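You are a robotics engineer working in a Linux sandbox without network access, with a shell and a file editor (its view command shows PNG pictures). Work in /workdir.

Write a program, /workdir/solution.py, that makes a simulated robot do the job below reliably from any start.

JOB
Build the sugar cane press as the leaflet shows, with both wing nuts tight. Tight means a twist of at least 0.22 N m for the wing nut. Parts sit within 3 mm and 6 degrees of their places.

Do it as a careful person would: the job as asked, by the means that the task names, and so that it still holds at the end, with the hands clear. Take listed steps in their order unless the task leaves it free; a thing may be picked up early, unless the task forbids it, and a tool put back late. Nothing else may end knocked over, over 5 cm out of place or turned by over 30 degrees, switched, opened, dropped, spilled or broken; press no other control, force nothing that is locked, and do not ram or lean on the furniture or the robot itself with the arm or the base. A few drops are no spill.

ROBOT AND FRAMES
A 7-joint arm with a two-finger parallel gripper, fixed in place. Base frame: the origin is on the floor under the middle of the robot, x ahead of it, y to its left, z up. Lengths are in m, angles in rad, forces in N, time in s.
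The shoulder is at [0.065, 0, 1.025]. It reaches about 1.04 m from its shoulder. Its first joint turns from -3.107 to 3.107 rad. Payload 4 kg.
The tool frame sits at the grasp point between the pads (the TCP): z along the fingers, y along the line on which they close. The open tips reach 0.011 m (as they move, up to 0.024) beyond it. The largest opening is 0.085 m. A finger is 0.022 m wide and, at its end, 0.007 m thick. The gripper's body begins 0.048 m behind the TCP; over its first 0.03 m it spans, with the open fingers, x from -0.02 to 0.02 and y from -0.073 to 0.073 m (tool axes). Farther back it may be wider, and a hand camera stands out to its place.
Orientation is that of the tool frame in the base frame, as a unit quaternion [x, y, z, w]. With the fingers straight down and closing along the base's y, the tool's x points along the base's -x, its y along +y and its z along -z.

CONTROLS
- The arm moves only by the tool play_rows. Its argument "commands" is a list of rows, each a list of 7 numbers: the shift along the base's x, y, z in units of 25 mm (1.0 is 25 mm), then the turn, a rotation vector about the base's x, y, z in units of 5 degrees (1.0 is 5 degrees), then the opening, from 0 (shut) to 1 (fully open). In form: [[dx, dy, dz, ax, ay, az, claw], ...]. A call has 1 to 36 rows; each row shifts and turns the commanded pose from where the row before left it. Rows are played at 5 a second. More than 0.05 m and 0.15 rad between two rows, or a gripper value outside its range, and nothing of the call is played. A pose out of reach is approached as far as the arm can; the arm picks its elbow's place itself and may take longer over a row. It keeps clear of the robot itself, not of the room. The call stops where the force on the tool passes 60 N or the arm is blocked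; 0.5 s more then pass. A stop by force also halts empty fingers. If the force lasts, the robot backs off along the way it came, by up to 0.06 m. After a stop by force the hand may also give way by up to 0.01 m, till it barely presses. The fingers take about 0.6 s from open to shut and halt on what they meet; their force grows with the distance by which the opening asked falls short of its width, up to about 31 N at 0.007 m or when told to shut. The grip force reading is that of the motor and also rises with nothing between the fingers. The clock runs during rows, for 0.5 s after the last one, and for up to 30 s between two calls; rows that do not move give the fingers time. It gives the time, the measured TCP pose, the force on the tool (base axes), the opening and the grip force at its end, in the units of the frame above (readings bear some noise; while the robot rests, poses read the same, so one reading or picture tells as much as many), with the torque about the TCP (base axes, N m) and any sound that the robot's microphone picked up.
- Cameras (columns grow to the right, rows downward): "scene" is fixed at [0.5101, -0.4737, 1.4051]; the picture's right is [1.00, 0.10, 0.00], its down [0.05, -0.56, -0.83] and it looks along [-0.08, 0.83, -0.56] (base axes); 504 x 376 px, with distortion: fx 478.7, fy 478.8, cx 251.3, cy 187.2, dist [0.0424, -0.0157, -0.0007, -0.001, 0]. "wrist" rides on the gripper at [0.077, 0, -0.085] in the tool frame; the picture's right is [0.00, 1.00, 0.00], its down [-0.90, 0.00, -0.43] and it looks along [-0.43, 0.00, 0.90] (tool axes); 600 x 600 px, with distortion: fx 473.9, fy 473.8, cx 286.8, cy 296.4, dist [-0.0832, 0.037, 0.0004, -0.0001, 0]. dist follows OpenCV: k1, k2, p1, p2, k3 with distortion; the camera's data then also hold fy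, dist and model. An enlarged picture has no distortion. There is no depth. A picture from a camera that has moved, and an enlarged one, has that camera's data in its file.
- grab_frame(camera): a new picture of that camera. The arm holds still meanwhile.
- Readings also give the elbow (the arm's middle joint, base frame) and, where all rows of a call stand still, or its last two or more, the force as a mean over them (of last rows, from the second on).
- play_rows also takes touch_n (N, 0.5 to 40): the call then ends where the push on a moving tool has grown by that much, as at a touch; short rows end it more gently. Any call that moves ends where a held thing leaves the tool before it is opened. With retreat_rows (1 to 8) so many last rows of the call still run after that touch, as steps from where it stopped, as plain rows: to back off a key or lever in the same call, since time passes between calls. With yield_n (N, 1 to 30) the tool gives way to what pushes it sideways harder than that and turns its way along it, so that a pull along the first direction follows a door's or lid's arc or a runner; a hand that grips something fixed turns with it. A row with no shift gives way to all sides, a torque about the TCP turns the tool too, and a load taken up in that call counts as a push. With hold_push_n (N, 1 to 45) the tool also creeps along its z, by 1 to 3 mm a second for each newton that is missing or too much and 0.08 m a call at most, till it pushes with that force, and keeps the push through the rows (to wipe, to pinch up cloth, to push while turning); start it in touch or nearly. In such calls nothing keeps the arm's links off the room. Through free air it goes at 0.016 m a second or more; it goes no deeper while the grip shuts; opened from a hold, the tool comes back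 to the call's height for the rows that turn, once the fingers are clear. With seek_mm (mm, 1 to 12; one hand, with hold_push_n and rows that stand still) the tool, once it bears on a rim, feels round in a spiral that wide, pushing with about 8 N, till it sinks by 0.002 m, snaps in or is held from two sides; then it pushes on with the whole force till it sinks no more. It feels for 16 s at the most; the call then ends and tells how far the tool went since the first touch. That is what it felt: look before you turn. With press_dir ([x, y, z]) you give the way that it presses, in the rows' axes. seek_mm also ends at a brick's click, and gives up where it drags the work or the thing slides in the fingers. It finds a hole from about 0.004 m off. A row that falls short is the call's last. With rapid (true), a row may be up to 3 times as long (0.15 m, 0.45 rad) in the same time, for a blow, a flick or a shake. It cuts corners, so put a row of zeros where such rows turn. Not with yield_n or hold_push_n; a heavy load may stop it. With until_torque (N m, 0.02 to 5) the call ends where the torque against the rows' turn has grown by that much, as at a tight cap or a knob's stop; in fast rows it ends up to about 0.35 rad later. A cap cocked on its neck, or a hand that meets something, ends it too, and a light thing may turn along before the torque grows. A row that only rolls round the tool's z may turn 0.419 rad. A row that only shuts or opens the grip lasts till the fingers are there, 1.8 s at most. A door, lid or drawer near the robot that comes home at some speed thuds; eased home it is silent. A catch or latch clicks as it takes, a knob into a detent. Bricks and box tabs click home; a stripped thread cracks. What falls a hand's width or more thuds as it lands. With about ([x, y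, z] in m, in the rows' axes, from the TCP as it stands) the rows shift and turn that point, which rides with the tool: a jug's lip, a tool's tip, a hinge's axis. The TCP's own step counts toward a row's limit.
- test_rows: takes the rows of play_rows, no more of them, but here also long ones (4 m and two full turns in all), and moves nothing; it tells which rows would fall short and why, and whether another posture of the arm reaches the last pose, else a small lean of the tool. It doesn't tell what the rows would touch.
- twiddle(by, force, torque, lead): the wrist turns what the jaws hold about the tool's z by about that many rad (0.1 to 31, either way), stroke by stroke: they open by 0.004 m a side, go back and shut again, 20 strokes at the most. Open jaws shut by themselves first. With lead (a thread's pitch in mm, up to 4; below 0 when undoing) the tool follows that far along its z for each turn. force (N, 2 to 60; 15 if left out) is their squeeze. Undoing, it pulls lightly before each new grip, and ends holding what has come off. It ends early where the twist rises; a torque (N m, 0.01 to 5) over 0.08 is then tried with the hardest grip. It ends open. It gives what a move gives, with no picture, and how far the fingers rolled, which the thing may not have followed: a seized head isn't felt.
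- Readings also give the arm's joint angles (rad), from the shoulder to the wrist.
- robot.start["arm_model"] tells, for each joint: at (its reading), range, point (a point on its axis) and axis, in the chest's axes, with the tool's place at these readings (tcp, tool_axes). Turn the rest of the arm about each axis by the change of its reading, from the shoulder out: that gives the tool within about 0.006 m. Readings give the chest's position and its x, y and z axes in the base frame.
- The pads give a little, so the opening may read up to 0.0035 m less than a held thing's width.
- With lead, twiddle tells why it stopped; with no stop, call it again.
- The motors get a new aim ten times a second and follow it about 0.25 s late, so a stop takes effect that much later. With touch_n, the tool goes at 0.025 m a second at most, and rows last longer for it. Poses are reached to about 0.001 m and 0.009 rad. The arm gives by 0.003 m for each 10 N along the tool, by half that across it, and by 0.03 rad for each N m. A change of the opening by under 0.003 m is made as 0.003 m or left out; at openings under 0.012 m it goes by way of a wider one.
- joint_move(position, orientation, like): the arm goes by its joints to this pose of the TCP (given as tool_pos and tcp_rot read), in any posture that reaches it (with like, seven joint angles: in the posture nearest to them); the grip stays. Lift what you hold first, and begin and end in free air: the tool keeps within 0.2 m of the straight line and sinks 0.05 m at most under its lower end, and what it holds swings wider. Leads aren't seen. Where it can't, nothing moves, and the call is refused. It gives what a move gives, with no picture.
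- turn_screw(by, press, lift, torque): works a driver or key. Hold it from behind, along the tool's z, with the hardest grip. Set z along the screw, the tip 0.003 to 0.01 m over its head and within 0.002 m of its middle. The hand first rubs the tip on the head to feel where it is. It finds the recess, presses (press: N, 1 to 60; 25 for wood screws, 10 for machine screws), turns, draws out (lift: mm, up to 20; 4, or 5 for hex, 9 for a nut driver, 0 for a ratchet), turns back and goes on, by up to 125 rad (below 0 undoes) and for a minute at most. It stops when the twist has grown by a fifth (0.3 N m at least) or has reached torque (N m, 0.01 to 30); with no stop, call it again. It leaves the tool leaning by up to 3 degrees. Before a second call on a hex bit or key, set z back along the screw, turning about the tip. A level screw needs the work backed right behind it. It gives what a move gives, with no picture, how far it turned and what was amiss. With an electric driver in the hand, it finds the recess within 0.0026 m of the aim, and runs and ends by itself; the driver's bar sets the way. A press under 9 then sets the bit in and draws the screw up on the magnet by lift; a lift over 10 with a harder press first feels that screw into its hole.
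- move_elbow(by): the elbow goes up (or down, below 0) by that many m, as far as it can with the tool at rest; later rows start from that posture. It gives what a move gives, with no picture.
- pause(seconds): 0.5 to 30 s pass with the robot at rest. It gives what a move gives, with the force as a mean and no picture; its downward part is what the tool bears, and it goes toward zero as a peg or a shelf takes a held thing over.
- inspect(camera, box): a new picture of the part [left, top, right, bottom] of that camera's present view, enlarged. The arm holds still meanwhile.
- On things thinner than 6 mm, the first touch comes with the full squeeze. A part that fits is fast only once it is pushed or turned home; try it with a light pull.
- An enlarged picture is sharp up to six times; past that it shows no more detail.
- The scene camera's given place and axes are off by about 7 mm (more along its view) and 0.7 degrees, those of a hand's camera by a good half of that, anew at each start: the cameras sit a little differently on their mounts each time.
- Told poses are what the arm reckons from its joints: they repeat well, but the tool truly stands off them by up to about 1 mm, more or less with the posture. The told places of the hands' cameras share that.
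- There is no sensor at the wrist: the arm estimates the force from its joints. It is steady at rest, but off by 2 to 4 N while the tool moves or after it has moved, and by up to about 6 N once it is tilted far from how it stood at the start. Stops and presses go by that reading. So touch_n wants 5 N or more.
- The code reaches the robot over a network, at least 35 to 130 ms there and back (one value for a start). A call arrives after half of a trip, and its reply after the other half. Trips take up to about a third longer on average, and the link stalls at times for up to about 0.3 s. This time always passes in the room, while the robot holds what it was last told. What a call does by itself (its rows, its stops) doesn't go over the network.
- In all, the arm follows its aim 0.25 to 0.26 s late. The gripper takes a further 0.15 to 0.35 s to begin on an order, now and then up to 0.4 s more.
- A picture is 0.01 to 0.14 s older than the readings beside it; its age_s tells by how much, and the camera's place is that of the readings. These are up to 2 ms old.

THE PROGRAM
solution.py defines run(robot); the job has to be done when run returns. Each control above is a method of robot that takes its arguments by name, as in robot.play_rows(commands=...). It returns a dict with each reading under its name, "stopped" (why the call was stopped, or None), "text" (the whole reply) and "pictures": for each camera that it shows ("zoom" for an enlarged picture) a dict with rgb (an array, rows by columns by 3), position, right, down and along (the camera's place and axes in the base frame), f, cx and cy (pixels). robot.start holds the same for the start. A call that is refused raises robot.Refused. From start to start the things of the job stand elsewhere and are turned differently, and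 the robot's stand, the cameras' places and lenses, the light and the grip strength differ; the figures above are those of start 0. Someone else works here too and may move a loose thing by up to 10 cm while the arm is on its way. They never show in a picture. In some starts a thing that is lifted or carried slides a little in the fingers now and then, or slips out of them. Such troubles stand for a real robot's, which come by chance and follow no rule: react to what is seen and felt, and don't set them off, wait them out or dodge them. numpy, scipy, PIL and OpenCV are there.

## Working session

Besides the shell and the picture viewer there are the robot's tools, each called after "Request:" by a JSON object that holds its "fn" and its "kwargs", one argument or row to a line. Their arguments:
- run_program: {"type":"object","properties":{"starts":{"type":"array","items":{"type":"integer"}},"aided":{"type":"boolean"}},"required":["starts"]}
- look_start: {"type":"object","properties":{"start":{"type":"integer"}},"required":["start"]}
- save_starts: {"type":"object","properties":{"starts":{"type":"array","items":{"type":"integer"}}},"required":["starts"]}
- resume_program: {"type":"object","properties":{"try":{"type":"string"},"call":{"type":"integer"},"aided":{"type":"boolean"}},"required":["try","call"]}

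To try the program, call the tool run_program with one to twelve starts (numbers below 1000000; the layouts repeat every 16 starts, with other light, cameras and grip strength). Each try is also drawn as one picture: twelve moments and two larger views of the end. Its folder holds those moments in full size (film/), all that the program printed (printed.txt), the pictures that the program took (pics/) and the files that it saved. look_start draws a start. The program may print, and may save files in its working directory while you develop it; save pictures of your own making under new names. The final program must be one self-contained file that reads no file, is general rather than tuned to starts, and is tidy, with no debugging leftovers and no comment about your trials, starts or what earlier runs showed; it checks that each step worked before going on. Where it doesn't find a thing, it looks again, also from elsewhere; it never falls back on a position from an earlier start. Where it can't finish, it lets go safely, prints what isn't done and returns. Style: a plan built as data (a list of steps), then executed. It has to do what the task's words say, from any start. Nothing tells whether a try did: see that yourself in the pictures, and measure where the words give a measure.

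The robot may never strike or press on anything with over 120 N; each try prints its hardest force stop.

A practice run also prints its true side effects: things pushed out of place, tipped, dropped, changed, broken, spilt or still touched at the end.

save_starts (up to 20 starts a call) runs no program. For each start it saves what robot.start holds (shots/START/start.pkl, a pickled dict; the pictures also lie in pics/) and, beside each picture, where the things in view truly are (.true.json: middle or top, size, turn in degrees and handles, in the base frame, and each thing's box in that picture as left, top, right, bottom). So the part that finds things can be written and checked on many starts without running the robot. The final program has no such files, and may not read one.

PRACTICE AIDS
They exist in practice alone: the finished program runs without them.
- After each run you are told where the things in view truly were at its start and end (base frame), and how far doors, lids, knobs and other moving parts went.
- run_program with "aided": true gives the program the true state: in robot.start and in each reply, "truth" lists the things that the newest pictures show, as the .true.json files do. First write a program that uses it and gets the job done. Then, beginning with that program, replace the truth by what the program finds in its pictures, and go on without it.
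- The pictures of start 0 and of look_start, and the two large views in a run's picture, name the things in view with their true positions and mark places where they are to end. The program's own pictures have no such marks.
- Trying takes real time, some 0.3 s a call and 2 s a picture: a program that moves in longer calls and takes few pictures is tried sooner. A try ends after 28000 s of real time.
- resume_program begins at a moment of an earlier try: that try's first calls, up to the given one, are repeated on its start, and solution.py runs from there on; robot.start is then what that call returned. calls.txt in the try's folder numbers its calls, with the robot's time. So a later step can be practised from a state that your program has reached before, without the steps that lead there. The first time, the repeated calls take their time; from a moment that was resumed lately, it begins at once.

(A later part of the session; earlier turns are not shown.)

```bash
cd /workdir && sed -n '/== put on the left/,$p' runs/047_start52/printed.txt | grep -v "scan\|placed\|in place" | cut -c1-190 | head -120; for s in 48 49 50 56 57 59; do echo == $s; grep -h "^To \|YAW" runs/047_start$s/printed.txt | sed 's/.*height/h/' | tr '\n' ';'; echo; done
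```

```text
[945s c912] == put on the left wing nut
[954s c931]   study nut score 0.50 moved 0.7 tilt 89 [150.2 -23.9   8.4] yaw 74.4 lean [51.7 72.8]
[954s c931]   plan w11.9 play 6.0 lean 8 up 35 3.4s
[960s c933]    pick nut 0.60 shift [ 0.3  0.4 -0. ] turn [-0.6  0.5  0.1]
[963s c935]    guarded8 free left [ 0.1 -0.2 -0.2] F [-0.1 -1.2 -0.7]
[966s c939]    load 0.40/0.42 gap 12.0 shift [ 0.2 -0.   0.1] turn [ 0.8 -0.7 -0.7]
[975s c943]    load 0.49/0.50 gap 12.0 shift [-0.1  0.   0.1] turn [-0.1  0.2 -0. ]
[979s c945]    guarded6 free left [-0.4 -0.   3.5] F [-1.9  1.4  1.7]
[985s c949]   put [ 251.5 -131.    -0. ] yaw -153.6 lean [-0.  0.]
[1010s c999]   study nut score 0.52 moved 6.8 tilt 41 [ 250.3 -132.2    5.6] yaw -154.5 lean [-41.4  -1.2]
[1010s c999]   plan w37.5 play 6.0 lean 41 up None 1.0s
[1014s c1001]    pick nut 0.56 shift [-0.1 -0.2 -0. ] turn [-0.9 -0.1 -0.3]
[1017s c1003]    guarded8 free left [ 0.3 -0.   0.3] F [-0.7 -0.9  2.4]
[1020s c1007]    load 0.46/0.45 gap 37.6 shift [ 0.3 -0.1  0.2] turn [-0.1  0.4  0.5]
[1028s c1011]    load 0.45/0.48 gap 37.2 shift [0.3 0.1 0.9] turn [0.1 0.5 0.3]
[1028s c1012]    track_base base 0.63 shift [-0.2  0.2  0. ] turn [-0. -0. -0.]
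[1033s c1015]    guarded9 free left [0.4 0.5 4.8] F [ 2.  -1.3 -1. ]
[1036s c1019] == put on the right wing nut
[1036s c1019]    trouble: no nut is in sight
To put on the right wing nut: no nut is in sight.
[1036s c1019] !! recover
[1056s c1039]    call pause stop:  F [-2.6  2.5 -1.1] gap 84.7 q3 -0.01 
[1069s c1066] survey {'bar': 1, 'gear': 3, 'nut': 1}
[1082s c1079]   study nut score 0.54 moved 0.7 tilt 89 [ 231.8 -114.3    8.4] yaw 73.9 lean [52.  72.5]
[1082s c1079]   plan w11.9 play 6.0 lean 8 up 35 3.3s
[1088s c1081]    pick nut 0.59 shift [ 0.4  0.9 -0. ] turn [-0.9  0.3 -1.4]
[1091s c1083]    guarded8 free left [-0.4 -0.2 -0.5] F [-3.6  0.9 -0.5]
[1094s c1087]    load 0.52/0.51 gap 12.0 shift [-0.   0.1 -0.1] turn [ 0.5 -0.4  0.7]
[1104s c1091]    load 0.53/0.53 gap 12.0 shift [-0.1  0.   0.1] turn [-0.1  0.2 -0.6]
[1108s c1094]    guarded6 free left [0.1 0.1 3.4] F [-2.4  1.8  0.5]
[1114s c1098]   put [ 251.5 -131.    -0. ] yaw -153.6 lean [-0.  0.]
[1139s c1144]   study nut score 0.48 moved 21.5 tilt 123 [ 246.7 -119.3   13.6] yaw 178.7 lean [-122.8    2.8]
[1139s c1144]   plan w37.5 play 6.0 lean 3 up 90 3.3s
[1148s c1147]    pick nut 0.66 shift [-0.6  0.1  0. ] turn [ 0.3  0.5 -0.3]
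[1151s c1149]    guarded8 free left [ 0.3 -0.1  0.2] F [-3.7 -0.2 -2. ]
[1153s c1151]    guarded6 free left [-0.1  0.5  1.8] F [-0.6 -0.1  0. ]
[1158s c1156]    load 0.18/0.18 gap 38.0 shift [-0.6  0.1 -0.3] turn [ 0.5  1.2 -1.1]
[1162s c1158]    load 0.50/0.49 gap 38.0 shift [-0.1  0.1  0. ] turn [ 0.7  0.5 -0.2]
[1166s c1160]    guarded6 free left [ 0.2 -0.6  3.7] F [-2.8  0.8  1.2]
[1170s c1163]   put [259.9 -93.3   8.4] yaw -113.6 lean [-36.  -82.5]
[1180s c1178]   study nut score 0.57 moved 3.1 tilt 90 [262.2 -91.2   8.5] yaw -94.7 lean [-35.6 -82.8]
[1180s c1178]   plan w11.9 play 6.0 lean 8 up 35 4.1s
[1191s c1182]    pick nut 0.59 shift [-0.6  0.4  0. ] turn [-1.2 -0.1 -0.9]
[1193s c1184]    guarded8 free left [ 0.1  0.8 -0.1] F [-1.   0.4  0.1]
[1197s c1188]    load 0.49/0.46 gap 12.0 shift [0.3 0.2 0.1] turn [ 0.  -0.3  0.8]
[1200s c1190]    load 0.45/0.45 gap 12.0 shift [ 0.  0. -0.] turn [ 0.2  0.3 -0.2]
[1204s c1192]    guarded6 free left [0.1 0.6 3.6] F [-1.6  0.2 -0.3]
[1210s c1196]   put [396.  -72.6  -0. ] yaw -93.6 lean [-0.  0.]
[1220s c1213]   study nut score 0.55 moved 21.7 tilt 123 [383.6 -69.9  13.6] yaw -120.8 lean [ -61.8 -106.5]
[1220s c1213]   plan w37.5 play 6.0 lean 4 up 90 3.4s
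[1228s c1215]    pick nut 0.63 shift [-0.   0.1 -0. ] turn [1.6 0.4 0. ]
[1231s c1217]    guarded8 free left [-0.8 -0.1 -0.7] F [-1.  -0.8  0.3]
[1233s c1219]    guarded6 free left [-0.2 -0.3  2. ] F [-0.8 -1.1  2.3]
[1238s c1224]    load 0.17/0.18 gap 38.0 shift [-0.7  0.1 -0.4] turn [ 0.1  1.5 -1.4]
[1241s c1226]    load 0.49/0.46 gap 38.0 shift [ 0.1  0.  -0.2] turn [ 0.5  0.6 -0.1]
[1245s c1228]    guarded6 free left [ 0.3 -0.2  2.9] F [-2.4  0.1  0. ]
[1248s c1231]   put [397.8 -78.4   8.4] yaw -133.6 lean [-62.1 -65.2]
[1260s c1249]   study nut score 0.60 moved 2.9 tilt 90 [399.9 -76.3   8.5] yaw -114.1 lean [-61.4 -65.9]
[1260s c1249]   plan w11.9 play 6.0 lean 8 up 35 3.7s
[1270s c1253]    pick nut 0.60 shift [ 0.1 -0.2  0. ] turn [-0.7 -0.3 -0.1]
[1272s c1255]    guarded8 free left [ 0.4 -0.1 -0.2] F [-1.1 -1.3 -1.5]
[1276s c1259]    load 0.24/0.22 gap 12.0 shift [0.2 0.1 0.1] turn [0.3 0.1 0.4]
[1279s c1261]    load 0.42/0.44 gap 12.0 shift [ 0.   0.  -0.1] turn [ 0.2  0.4 -0.1]
[1284s c1264]    guarded6 free left [-0.2  1.   3.5] F [-1.7  0.1  0.3]
[1289s c1268]   put [396.  -72.6  -0. ] yaw -93.6 lean [-0.  0.]
[1300s c1285]   study nut score 0.55 moved 21.9 tilt 123 [383.3 -70.1  13.6] yaw -120.1 lean [ -60.7 -107.2]
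[1300s c1285]   plan w37.5 play 6.0 lean 3 up 90 3.2s
[1306s c1287]    pick nut 0.61 shift [ 0.2 -0.5  0. ] turn [0.1 0.3 0.6]
[1310s c1289]    guarded8 free left [-0.3  0.8 -0.6] F [-1.2  0.   0.1]
[1312s c1291]    guarded6 free left [ 0.7 -0.4  2.1] F [-2.7 -0.5  1.6]
[1317s c1296]    load 0.30/0.30 gap 38.0 shift [-0.4 -0.  -0.1] turn [ 0.1  0.8 -0.4]
[1320s c1298]    load 0.44/0.46 gap 38.0 shift [-0.   0.1  0. ] turn [ 0.3  0.2 -0.4]
[1324s c1300]    guarded6 free left [0.5 0.4 3.2] F [-1.4 -1.3 -1.7]
[1328s c1303]   put [397.8 -78.4   8.4] yaw -133.6 lean [-62.1 -65.2]
[1328s c1303]    trouble: the nut won't stand upright
To put on the right wing nut: the nut won't stand upright.
[1328s c1303] !! recover
[1368s c1358] survey {'bar': 1, 'gear': 3, 'nut': 1}
[1380s c1373]   study nut score 0.58 moved 1.6 tilt 90 [396.4 -79.2   8.5] yaw -152.8 lean [-62.5 -65. ]
[1380s c1373]   plan w11.9 play 6.0 lean 8 up 35 3.8s
[1390s c1377]    pick nut 0.64 shift [-0.9  0.8 -0. ] turn [-0.3 -0.  -0. ]
[1392s c1379]    guarded8 free left [0.6 0.3 0.7] F [-1.4 -0.5 -1.9]
[1396s c1383]    load 0.30/0.29 gap 12.0 shift [-0.   0.1  0. ] turn [-0.4  0.3 -0.2]
[1399s c1385]    load 0.46/0.43 gap 12.0 shift [ 0.1  0.1 -0.3] turn [-0.4  0.1 -0.4]
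[1403s c1387]    guarded6 free left [ 0.4 -0.3  3.6] F [-1.1  0.6  1.1]
[1409s c1391]   put [396.1 -72.3  -0. ] yaw -113.6 lean [-0.  0.]
[1420s c1406]    trouble: what looked like a nut is none
To put on the right wing nut: what looked like a nut is none.
[1420s c1406] !! recover
[1462s c1477] survey {'bar': 1, 'gear': 3, 'nut': 1}
[1478s c1494]   study nut score 0.60 moved 0.9 tilt 0 [398.8 -71.4   0.1] yaw -107.7 lean [0.2 0.5]
[1478s c1494]   plan w37.5 play 6.0 lean 0 up None 1.0s
[1482s c1496]    pick nut 0.59 shift [-0.2 -0.3 -0. ] turn [-0.4 -1.   0.2]
[1484s c1498]    guarded8 free left [-0.2  1.  -0.3] F [-1.   0.8 -0.5]
[1488s c1502]    load 0.38/0.38 gap 37.6 shift [-0.3  0.3  0. ] turn [-1.2  0.6  0.7]
[1492s c1503]    call play_rows stop: stopped in row 12: the held thing left the tool; the commanded pose is now the measured on F [-0.5 -1.6 -0.6] gap 26.4 q3 0.03 ['heard: thud']
[1492s c1503]    trouble: the hand was stopped on its way
[1492s c1503]    trouble: the nut is not in the fingers
[1492s c1503]    LOST gap 26.4 for 37.5
To put on the right wing nut: the nut is not in the fingers.
[1492s c1503] !! recover
[1548s c1597]   study nut score 0.54 moved 2.1 tilt 179 [111.8  -7.4  21.9] yaw 105.3 lean [ 92.2 153.2]
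[1548s c1597] survey {'bar': 1, 'gear': 3, 'nut': 2}
[1560s c1619]   study nut score 0.48 moved 0.5 tilt 179 [112.1  -7.8  21.7] yaw 20.5 lean [171.6  50.6]
[1560s c1619]    trouble: there is no way to take the nut
To put on the right wing nut: there is no way to take the nut.
[1560s c1619] !! recover
[1595s c1705] survey {'bar': 1, 'gear': 3, 'nut': 1}
[1624s c1737]   study nut score 0.53 moved 0.2 tilt 180 [112.3  -7.8  21.6] yaw 6.4 lean [177.   29.9]
[1624s c1737]    trouble: there is no way to take the nut
To put on the right wing nut: there is no way to take the nut.
[1624s c1737] !! recover
[1656s c1783] survey {'bar': 1, 'gear': 3, 'nut': 1}
[1675s c1816]   study nut score 0.54 moved 0.3 tilt 180 [112.3  -8.1  21.7] yaw -38.9 lean [175.  -40.6]
[1675s c1816]    trouble: there is no way to take the nut
To put on the right wing nut: there is no way to take the nut.
[1675s c1816] !! recover
[1708s c1869] survey {'bar': 1, 'gear': 3, 'nut': 1}
[1727s c1898]   study nut score 0.49 moved 0.6 tilt 179 [111.9  -7.5  21.6] yaw 9.4 lean [175.9  34.1]
[1727s c1898]    trouble: there is no way to take the nut
== 48
h 8.0 YAW 0;h 0.3 YAW -16;h 0.5 YAW -28;h 0.4 YAW -29;h 7.6 YAW 2;h 0.4 YAW -15;h 0.0 YAW -25;h 0.2 YAW -28;
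== 49
h 7.2 YAW 1;h 0.1 YAW -13;h 0.4 YAW -31;h 7.2 YAW -0;h -0.0 YAW -15;h 0.2 YAW -33;
== 50
h 7.0 YAW 1;h 2.8 YAW 12;h -0.0 YAW -16;h -0.5 YAW -35;h 7.0 YAW 1;h -0.4 YAW -15;h -0.3 YAW -40;
== 56
To fit the upper right bush: the bush is not in the fingers.;To put on the right wing nut: the nut is not in the fingers.;To put on the right wing nut: the nut is not in the fingers.;h 7.1 YAW 0;h 0.2 YAW -19;h -0.6 YAW -32;h -0.3 YAW -35;h 6.9 YAW 0;h 0.0 YAW -20;h 0.1 YAW -20;h 0.1 YAW -38;To fit the right gear: the gear is not in the fingers.;
== 57
To fit the lower left bush: the bush is not in the fingers.;To fit the lower left bush: the bush is not seen in its place.;h 6.9 YAW -0;h -0.2 YAW -24;h -0.2 YAW -30;h -0.1 YAW -36;h 6.3 YAW 1;h 0.3 YAW -22;h -0.2 YAW -29;h 0.3 YAW -35;
== 59
h 7.2 YAW 1;h -0.1 YAW -15;h -0.1 YAW -34;h 6.7 YAW -0;h -0.2 YAW -18;h -0.3 YAW -33;h -0.2 YAW -35;
```

```bash
cd /workdir; ls; wc -l src/*; cat src/00_head.py src/10_geometry.py
```

```text
dev
pics
runs
shots
solution.py
src
src_v0
src_v1
src_v2
src_v3
start0
   14 src/00_head.py
  252 src/10_geometry.py
   89 src/20_shapes.py
  201 src/30_vision.py
  157 src/40_arm.py
  100 src/50_bench.py
  236 src/55_grips.py
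  487 src/60_scout.py
  196 src/70_handler.py
  307 src/80_builder.py
 2039 total
"""Builds the sugar cane press as its leaflet shows."""
from collections import Counter
from contextlib import contextmanager, suppress
from copy import copy
from functools import cached_property, lru_cache
from heapq import heapify, heappop, heappush
from itertools import product
from typing import NamedTuple

import cv2
import numpy as np
from scipy.optimize import least_squares
from scipy.spatial.transform import Rotation

# ---------------------------------------------------------------- geometry
MM = 0.001
DEG = np.pi / 180
EYE = np.eye(3)
UP = EYE[2]
DOWN = np.diag([-1.0, 1.0, -1.0])
inv = np.linalg.inv
norm = np.linalg.norm


def rot(vector):
    return cv2.Rodrigues(np.array(vector, float))[0]


def rx(angle):
    return rot([angle, 0, 0])


def ry(angle):
    return rot([0, angle, 0])


def rz(angle):
    return rot([0, 0, angle])


def rotvec(R):
    return Rotation.from_matrix(R[:3, :3]).as_rotvec()


def pose(t=(0, 0, 0), R=EYE):
    T = np.eye(4)
    T[:3, :3], T[:3, 3] = R, t
    return T


def mean_pose(poses):
    poses = np.array(poses)
    return pose(poses[:, :3, 3].mean(0), Rotation.from_matrix(poses[:, :3, :3]).mean().as_matrix())


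def apply(T, points):
    return np.asarray(points, float) @ T[:3, :3].T + T[:3, 3]


def apply_each(poses, points):
    return points @ poses[:, :3, :3].transpose(0, 2, 1) + poses[:, None, :3, 3]


def shifted(T, by):
    return pose(T[:3, 3] + by, T[:3, :3])


def turned(T, R, about):
    return pose(R @ (T[:3, 3] - about) + about, R @ T[:3, :3])


def unit(v):
    return v / np.maximum(norm(v, axis=-1, keepdims=True), 1e-12)


def wrap(angle, period=2 * np.pi):
    return (angle + period / 2) % period - period / 2


def yaw_of(T):
    return np.arctan2(T[1, 0] - T[0, 1], T[0, 0] + T[1, 1])


def tilt_of(T):
    return np.arccos(np.clip(T[2, 2], -1, 1))


def between(a, b):
    return np.arccos(np.clip(a @ b, -1, 1))


def swing(a, b, most=np.pi):
    """The shortest rotation that takes direction a to direction b, or toward it by that much at most."""
    return rot(unit(np.cross(a, b)) * min(between(a, b), most))


def circle(r, x=0.0, y=0.0, n=40):
    a = np.arange(n) * 2 * np.pi / n
    return np.c_[x + r * np.cos(a), y + r * np.sin(a)]


def rect(w, h, x=0.0, y=0.0):
    return np.array([[-w, -h], [w, -h], [w, h], [-w, h]]) / 2 + [x, y]


def along_loop(loop, step):
    """Points about a step apart on a closed line, and the line's direction at each."""
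    ends = np.roll(loop, -1, 0)
    counts = np.maximum(1, np.round(norm(ends - loop, axis=1) / step + 0.0137)).astype(int)
    side = np.repeat(np.arange(len(loop)), counts)
    share = np.concatenate([(np.arange(n) + 0.5) / n for n in counts])[:, None]
    return loop[side] + share * (ends - loop)[side], unit(ends - loop)[side]


class Solid:
    """A body made from a flat figure. Given in mm, kept in m."""

    def __init__(self, loops, low, high, frame):
        self.loops = [np.array(loop, float) * MM for loop in loops]
        self.low, self.high = np.array(low) * MM, np.array(high) * MM
        self.frame = pose(frame[:3, 3] * MM, frame[:3, :3])
        self.into = inv(self.frame)

    @cached_property
    def field(self):
        corner = self.loops[0].min(0)
        cell = max(np.ptp(self.loops[0], axis=0).max() / 400, 0.08 * MM)
        corner = corner - 30 * cell
        size = ((self.loops[0].max(0) - corner) / cell).astype(int) + 30
        mask = np.zeros(size[::-1], np.uint8)
        cv2.fillPoly(mask, [np.round((p - corner) / cell * 16).astype(np.int32) for p in self.loops], 1, shift=4)
        signed = cv2.distanceTransform(1 - mask, cv2.DIST_L2, 5) - cv2.distanceTransform(mask, cv2.DIST_L2, 5)
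        return corner, cell, size, (signed + mask * 1.5) * cell

    def flat_distance(self, u, v):
        corner, cell, size, signed = self.field
        u, v = (u - corner[0]) / cell + 0.5, (v - corner[1]) / cell + 0.5
        i, j = np.clip(u, 0, size[0] - 1), np.clip(v, 0, size[1] - 1)
        inner = signed[j.astype(int), i.astype(int)]
        return np.maximum(inner, 0.7 * inner) + cell * np.hypot(u - i, v - j)

    def hides(self, points, eye):
        """Which of the points are out of sight of the eye because of this body."""
        p = apply(self.into, points)
        ray = unit(apply(self.into, eye) - p)
        ray[np.abs(ray) < 1e-9] = 1e-9
        a, b = (self.low - p) / ray, (self.high - p) / ray
        enter, leave = np.maximum(np.minimum(a, b).max(1), 0.4 * MM), np.maximum(a, b).min(1)
        hidden = leave > enter
        if hidden.any():
            t = enter[hidden, None] + (leave - enter)[hidden, None] * np.linspace(0.1, 0.99, 14) ** 1.7
            hidden[hidden] = self.distance(p[hidden, None] + t[..., None] * ray[hidden, None]).min(1) < -0.1 * MM
        return hidden


class Slab(Solid):
    """An outline with holes, drawn out along z."""

    def __init__(self, outline, z0, z1, holes=(), frame=pose()):
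        outline = np.array(outline, float)
        super().__init__([outline, *holes], [*outline.min(0), z0], [*outline.max(0), z1], frame)

    def distance(self, p):
        side = self.flat_distance(p[..., 0], p[..., 1])
        end = np.maximum(self.low[2] - p[..., 2], p[..., 2] - self.high[2])
        return np.where((side > 0) & (end > 0), np.hypot(side, end), np.maximum(side, end))

    def edges(self, step):
        z0, z1 = self.low[2], self.high[2]
        n = max(1, round((z1 - z0) / step + 0.0137))
        for loop in self.loops:
            p, t = along_loop(loop, step)
            for z in (z0, z1):
                yield np.c_[p, np.full(len(p), z)], np.c_[t, np.zeros(len(p))]
            if len(loop) < 16:
                z = z0 + (np.arange(n) + 0.5) / n * (z1 - z0)
                yield np.c_[np.repeat(loop, n, 0), np.tile(z, len(loop))], np.tile(UP, (n * len(loop), 1))

    def limbs(self, eye, step):
        return []


class Lathe(Solid):
    """A profile of (radius, z) points, spun about z."""

    def __init__(self, profile, frame=pose()):
        self.profile = np.array(profile, float)
        r, z = self.profile.T
        figure = np.c_[np.where(r == 0, -3, r), z]
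        super().__init__([figure], [-r.max(), -r.max(), z.min()], [r.max(), r.max(), z.max()], frame)
        self.profile *= MM

    def distance(self, p):
        return self.flat_distance(np.hypot(p[..., 0], p[..., 1]), p[..., 2])

    def edges(self, step):
        for r, z in self.profile[self.profile[:, 0] > 0]:
            c = circle(1, n=max(16, round(2 * np.pi * r / step)))
            yield np.c_[c * r, np.full(len(c), z)], np.c_[-c[:, 1], c[:, 0], np.zeros(len(c))]

    def limbs(self, eye, step):
        """The outlines of the round sides, which shift with the eye."""
        for (r0, z0), (r1, z1) in zip(self.profile, self.profile[1:]):
            if r0 == r1 and z1 > z0 and norm(eye[:2]) > 1.5 * r0:
                n = max(2, round((z1 - z0) / step + 0.0137))
                z = z0 + (np.arange(n) + 0.5) / n * (z1 - z0)
                for side in (1, -1):
                    a = np.arctan2(eye[1], eye[0]) + side * np.arccos(r0 / norm(eye[:2]))
                    yield np.c_[np.full(n, r0 * np.cos(a)), np.full(n, r0 * np.sin(a)), z], np.tile(UP, (n, 1))


def box(x0, x1, y0, y1, z0, z1):
    return Slab(rect(x1 - x0, y1 - y0, (x0 + x1) / 2, (y0 + y1) / 2), z0, z1)


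class Shape:
    """Solids that make up one rigid part."""

    def __init__(self, solids, step, folds=1):
        self.solids, self.step, self.folds = solids, step * MM, folds
        self.points, self.tangents = self.gather(lambda s: s.edges(self.step))
        self.low, self.high = self.points.min(0), self.points.max(0)
        self.middle = (self.low + self.high) / 2
        self.radius = norm(self.points - self.middle, axis=1).max()

    def gather(self, lines_of):
        lines = [(apply(s.frame, p), t @ s.frame[:3, :3].T) for s in self.solids for p, t in lines_of(s)]
        return [np.concatenate([np.zeros((0, 3))] + [line[k] for line in lines]) for k in (0, 1)]

    def lines(self, eye):
        p, t = self.gather(lambda s: s.limbs(apply(s.into, eye), self.step))
        return np.r_[self.points, p], np.r_[self.tangents, t]

    def distance(self, points):
        return np.min([s.distance(apply(s.into, points)) for s in self.solids], 0)

    def hides(self, points, eye):
        hidden = np.zeros(len(points), bool)
        for s in self.solids:
            hidden[~hidden] = s.hides(points[~hidden], eye)
        return hidden


class Thing:
    """A shape at a place."""

    def __init__(self, kind, T, shape=None):
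        self.kind, self.T, self.shape = kind, T, shape or SHAPES[kind]
        self.score, self.merit = 0.0, 1.0

    @property
    def middle(self):
        return apply(self.T, self.shape.middle)

    @property
    def points(self):
        return apply(self.T, self.shape.points)

    def distance(self, points):
        return self.shape.distance(apply(inv(self.T), points))

    def hides(self, points, eye):
        into = inv(self.T)
        return self.shape.hides(apply(into, points), apply(into, eye))
```

```bash
cd /workdir; cat src/40_arm.py src/50_bench.py
```

```text
# ---------------------------------------------------------------- the arm
UPPER_ARM, FOREARM, WRIST = 0.4208, 0.3143, 0.3095
NEAREST, FARTHEST = 0.26, 0.722
OPEN = 0.085
# To keep off the mast on the stand's left: turns of the first joint, and the least lean of the upper arm at each.
MAST = (0.85, 1.15, 1.45, 1.7), (-0.3, 0.42, 0.55, 0.72)


class Trouble(Exception):
    """A step did not work out."""


class Arm:
    """Moves the tool, takes pictures and keeps the latest readings."""

    def __init__(self, robot):
        self.robot, self.state, self.asked_gap = robot, robot.start, OPEN
        points = np.array(robot.start["arm_model"]["point"]) + robot.start["chest position"]
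        self.shoulder = np.r_[points[0, :2], points[1, 2]]
        self.lens = robot.start["pictures"]["wrist"]
        self.camera, self.offset = Camera(), pose()
        self.mount = inv(self.reading) @ View(self.lens, self.camera).told
        self.told_mounts = [self.mount]

    @property
    def reading(self):
        return pose(self.state["tool_pos"], Rotation.from_quat(self.state["tcp_rot"]).as_matrix())

    @property
    def T(self):
        """The tool's pose, made to agree with the camera's place in the latest picture."""
        return self.reading @ self.offset

    @property
    def gap(self):
        return self.state["finger_gap"]

    @property
    def q(self):
        return np.array(self.state["joint angles"])

    def is_at(self, T):
        return norm((self.T - T)[:3, 3]) < 0.01 and norm(rotvec(T @ inv(self.T))) < 0.1

    def wrist(self, T):
        return T[:3, 3] - WRIST * T[:3, 2] - self.shoulder

    def joints(self, T):
        """The joint angles for this pose with the elbow up."""
        w = self.wrist(T)
        q1 = np.arctan2(w[1], w[0])
        q4 = np.arccos(np.clip((w @ w - UPPER_ARM ** 2 - FOREARM ** 2) / (2 * UPPER_ARM * FOREARM), -1, 1))
        q2 = np.arctan2(norm(w[:2]), w[2]) - np.arctan2(FOREARM * np.sin(q4), UPPER_ARM + FOREARM * np.cos(q4))
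        M = (rz(q1) @ ry(q2 + q4)).T @ T[:3, :3]
        q5, q6, q7 = -np.arctan2(M[1, 2], M[0, 2]), tilt_of(M), wrap(np.pi - np.arctan2(M[2, 1], -M[2, 0]))
        return np.array([q1, q2, 0, q4, q5, q6, q7])

    def reaches(self, T):
        q = self.joints(T)
        return (NEAREST <= norm(self.wrist(T)) <= FARTHEST and q[1] > np.interp(q[0], *MAST) - 0.01
                and abs(q[4]) < 1.9 and 0.24 < q[5] < 1.95 and abs(q[6]) < 2.9)

    def within_reach(self, T):
        """The pose, drawn toward the robot or away from it as far as need be."""
        w = self.wrist(T)
        low, high = np.sqrt(np.maximum(np.array([NEAREST + MM, FARTHEST - MM]) ** 2 - w[2] ** 2, 0.04))
        elbow = ry(np.interp(np.arctan2(w[1], w[0]), *MAST)) @ UP * UPPER_ARM
        low = max(low, elbow[0] + np.sqrt(max(FOREARM ** 2 - (w[2] - elbow[2]) ** 2, 0)))
        return shifted(T, np.r_[unit(w[:2]) * np.clip(norm(w[:2]), low, high) - w[:2], 0])

    def leaning(self, T, point, rise):
        """The pose, leant outward about the point if that is needed to reach it and that much above it."""
        for _ in range(2):
            w = self.wrist(T) + UP * rise
            lean = np.clip((norm(w) - FARTHEST + MM) / WRIST, 0, 3 * DEG)
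            T = turned(T, rot(unit(np.cross(w, UP)) * lean), point)
        return T

    def ask(self, control, **arguments):
        try:
            return getattr(self.robot, control)(**arguments)
        except self.robot.Refused as refusal:
            raise Trouble(f"the robot refused to {control} ({refusal})") from refusal

    def call(self, control, **arguments):
        self.state = self.ask(control, **arguments)
        return self.state["stopped"]

    def rows(self, poses, step, turn):
        rows, last = [], self.T
        for T in poses:
            shift, spin = T[:3, 3] - last[:3, 3], rotvec(T @ inv(last))
            n = int(np.ceil(max(norm(shift) / step, norm(spin) / turn, 1e-6)))
            rows += [[*(shift / n / 0.025), *(spin / n / (5 * DEG)), self.asked_gap / OPEN]] * n
            last = T
        return np.array(rows).tolist()

    def follow(self, *poses, step=0.04, turn=0.14, **options):
        """Goes through the poses in straight lines; tells why it was stopped, if it was.

        A careful move that ends pressing on something eases off again.
        """
        rows, ahead = self.rows(poses, step, turn), unit((poses[-1] - self.T)[:3, 3])
        for i in range(0, len(rows), 36):
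            if self.call("play_rows", commands=rows[i:i + 36], **options):
                return self.state["stopped"]
        short = (poses[-1] - self.T)[:3, 3] @ ahead
        if "touch_n" in options and short > 1.2 * MM:
            self.call("play_rows", commands=self.rows([shifted(self.T, -ahead * (short - 0.4 * MM))], step, turn))
        return None

    def jump(self, T):
        """Goes by the joints, which also brings the elbow back up; tells whether it could."""
        try:
            return not self.call("joint_move", position=T[:3, 3].tolist(), like=self.joints(T).tolist(),
                                 orientation=Rotation.from_matrix(T[:3, :3]).as_quat().tolist())
        except Trouble:
            return False

    def roll(self, angle, step, **options):
        """Turns the tool about its own axis; tells why it was stopped, if it was."""
        n = int(np.ceil(abs(angle) / step + 1e-9))
        row = [0, 0, 0, *(self.T[:3, 2] * angle / n / (5 * DEG)).tolist(), self.asked_gap / OPEN]
        return self.call("play_rows", commands=[row] * n, **options)

    def seek(self):
        """Feels round for a hole under the held part, and pushes it in."""
        self.call("play_rows", commands=[[0, 0, 0, 0, 0, 0, self.asked_gap / OPEN]] * 3,
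                  hold_push_n=11, seek_mm=4, press_dir=[0, 0, -1])

    def grip(self, gap):
        self.asked_gap = float(np.clip(gap, 0, OPEN))
        self.call("play_rows", commands=[[0, 0, 0, 0, 0, 0, self.asked_gap / OPEN]])

    def look(self, point=None, radius=0.0):
        """A picture from the hand camera, once the arm has stopped swaying: the whole view, or enlarged round a point."""
        lens, size = self.lens, np.array(self.lens["rgb"].shape[1::-1])
        half, middle = size.min() / 2, size / 2
        if point is not None:
            p = apply(inv(self.T @ self.mount @ self.camera.error), point)
            flat = p[:2] / max(p[2], 0.02)
            r2 = min(flat @ flat, 1.0)
            half = np.clip(lens["f"] * radius / max(p[2], 0.02), size.min() / 12, half)
            middle = lens["f"] * flat * (1 + lens["dist"][0] * r2 + lens["dist"][1] * r2 * r2) + [lens["cx"], lens["cy"]]
            middle = np.clip(middle, half, size - half)
        for waited in (False, True):
            reply = self.ask("inspect", camera="wrist", box=[*(middle - half).tolist(), *(middle + half).tolist()])
            view = View(reply["pictures"]["zoom"], self.camera)
            if waited or norm((view.told - self.reading @ self.mount)[:3, 3]) < 2 * MM:
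                break
            self.call("pause", seconds=0.8)
        self.told_mounts.append(inv(self.reading) @ view.told)
        self.offset = self.told_mounts[-1] @ inv(self.mount)
        view.hand = Thing("hand", self.T, hand_shape(round(self.gap / MM)))
        return view


# ---------------------------------------------------------------- the bench, and ways across it
BOARD_THICKNESS = 0.012
SLACK = {"board": 0.6 * MM, "holders": 2 * MM, "leaflet": 8 * MM, "base": 0.5 * MM}


class Bench:
    """What stands where on the table."""

    def __init__(self, board):
        self.board = board
        self.fixed = [board, Thing("holders", board.T)]
        self.loose, self.built, self.awkward, self.front = [], [], [], 0.25

    @property
    def top(self):
        return self.board.T[2, 3]

    @property
    def things(self):
        return self.fixed + self.built + self.loose

    def around(self, thing):
        """The things that could hide some of this one."""
        return [t for t in self.things if t is not thing and t is not self.board
                and norm(t.middle - thing.middle) < t.shape.radius + thing.shape.radius + 0.1]

    def room(self, points, need=0.0, enough=0.03):
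        """How far the points keep from everything, beyond what they need; for several sets of points, one value each."""
        need = np.broadcast_to(need, points.shape[:-1])
        room = np.minimum(enough, points[..., 2] - need - (self.top - BOARD_THICKNESS) - SLACK["board"])
        low, high = points.reshape(-1, 3).min(0), points.reshape(-1, 3).max(0)
        for thing in self.things:
            if norm(thing.middle - np.clip(thing.middle, low, high)) < thing.shape.radius + need.max() + enough + 0.01:
                extra = need + SLACK.get(thing.kind, 2 * MM if thing in self.loose else 0.5 * MM)
                own = apply(inv(thing.T), points)
                near = np.maximum(thing.shape.low - own, own - thing.shape.high).max(-1) - extra < room
                room[near] = np.minimum(room[near], thing.shape.distance(own[near]) - extra[near])
        return room.min(-1)

    def hand_room(self, T, gap, enough=0.03):
        points, need = hand_points(round(gap / MM))
        return self.room(apply(T, points), need, enough)

    @contextmanager
    def without(self, part):
        self.loose.remove(part)
        try:
            yield
        finally:
            self.loose.append(part)


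def lean_and_heading(T):
    lean = swing(-UP, T[:3, 2])
    return rotvec(lean), yaw_of(lean.T @ T[:3, :3] @ DOWN)


def tool_pose(at, heading, lean=(0, 0, 0)):
    return pose(at, rot(lean) @ rz(heading) @ DOWN)


def crossing(arm, start, goal):
    """Poses from the start to the goal, turning whichever way keeps the last joint inside its range."""
    (lean0, heading0), (lean1, heading1) = lean_and_heading(start), lean_and_heading(goal)
    shift, ways = goal[:3, 3] - start[:3, 3], []
    for turn in wrap(heading1 - heading0) + np.array([0, -2, 2]) * np.pi:
        n = int(max(norm(shift) / 0.036, np.hypot(turn, norm(lean1 - lean0)) / 0.125)) + 1
        way = [arm.within_reach(tool_pose(start[:3, 3] + s * shift, heading0 + s * turn, lean0 + s * (lean1 - lean0)))
               for s in np.linspace(0, 1, n + 1)]
        end = arm.q[6] + wrap(np.diff([arm.joints(T)[6] for T in [arm.T, *way]])).sum()
        ways.append((abs(end), way))
    return min(ways, key=lambda w: w[0])[1]


def column(arm, T, height):
    """Poses from this one straight up to that height, as far as the reach allows."""
    n = int(np.ceil((height - T[2, 3]) / 0.036))
    return [arm.within_reach(shifted(T, UP * (height - T[2, 3]) * i / n)) for i in range(1, n + 1)]


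def route(arm, bench, goal, load):
    """The lowest way up, across and down to the goal that keeps the hand and its load clear."""
    start, best = arm.T, (-np.inf, None)
    points, need = hand_points(round(max(arm.gap, arm.asked_gap) / MM))
    points, need = np.r_[points[::2], load], np.r_[need[::2], np.zeros(len(load))]
    for height in max(start[2, 3], goal[2, 3]) + np.arange(0, 0.33, 0.03):
        up, down = column(arm, start, height), column(arm, goal, height)[::-1]
        way = up + crossing(arm, ([start] + up)[-1], (down + [goal])[0])[1:-1] + down
        spare = 0.0
        for T in way:
            aside = min(norm((T - end)[:2, 3]) + 0.05 * norm(rotvec(T @ inv(end))) for end in (start, goal))
            wanted = min(0.025, 0.5 * aside - 0.004)
            spare = min(spare, bench.room(apply(T, points), need, wanted) - wanted)
        if spare > best[0]:
            best = spare, way + [goal]
        if spare >= 0:
            break
    return best[1]
```

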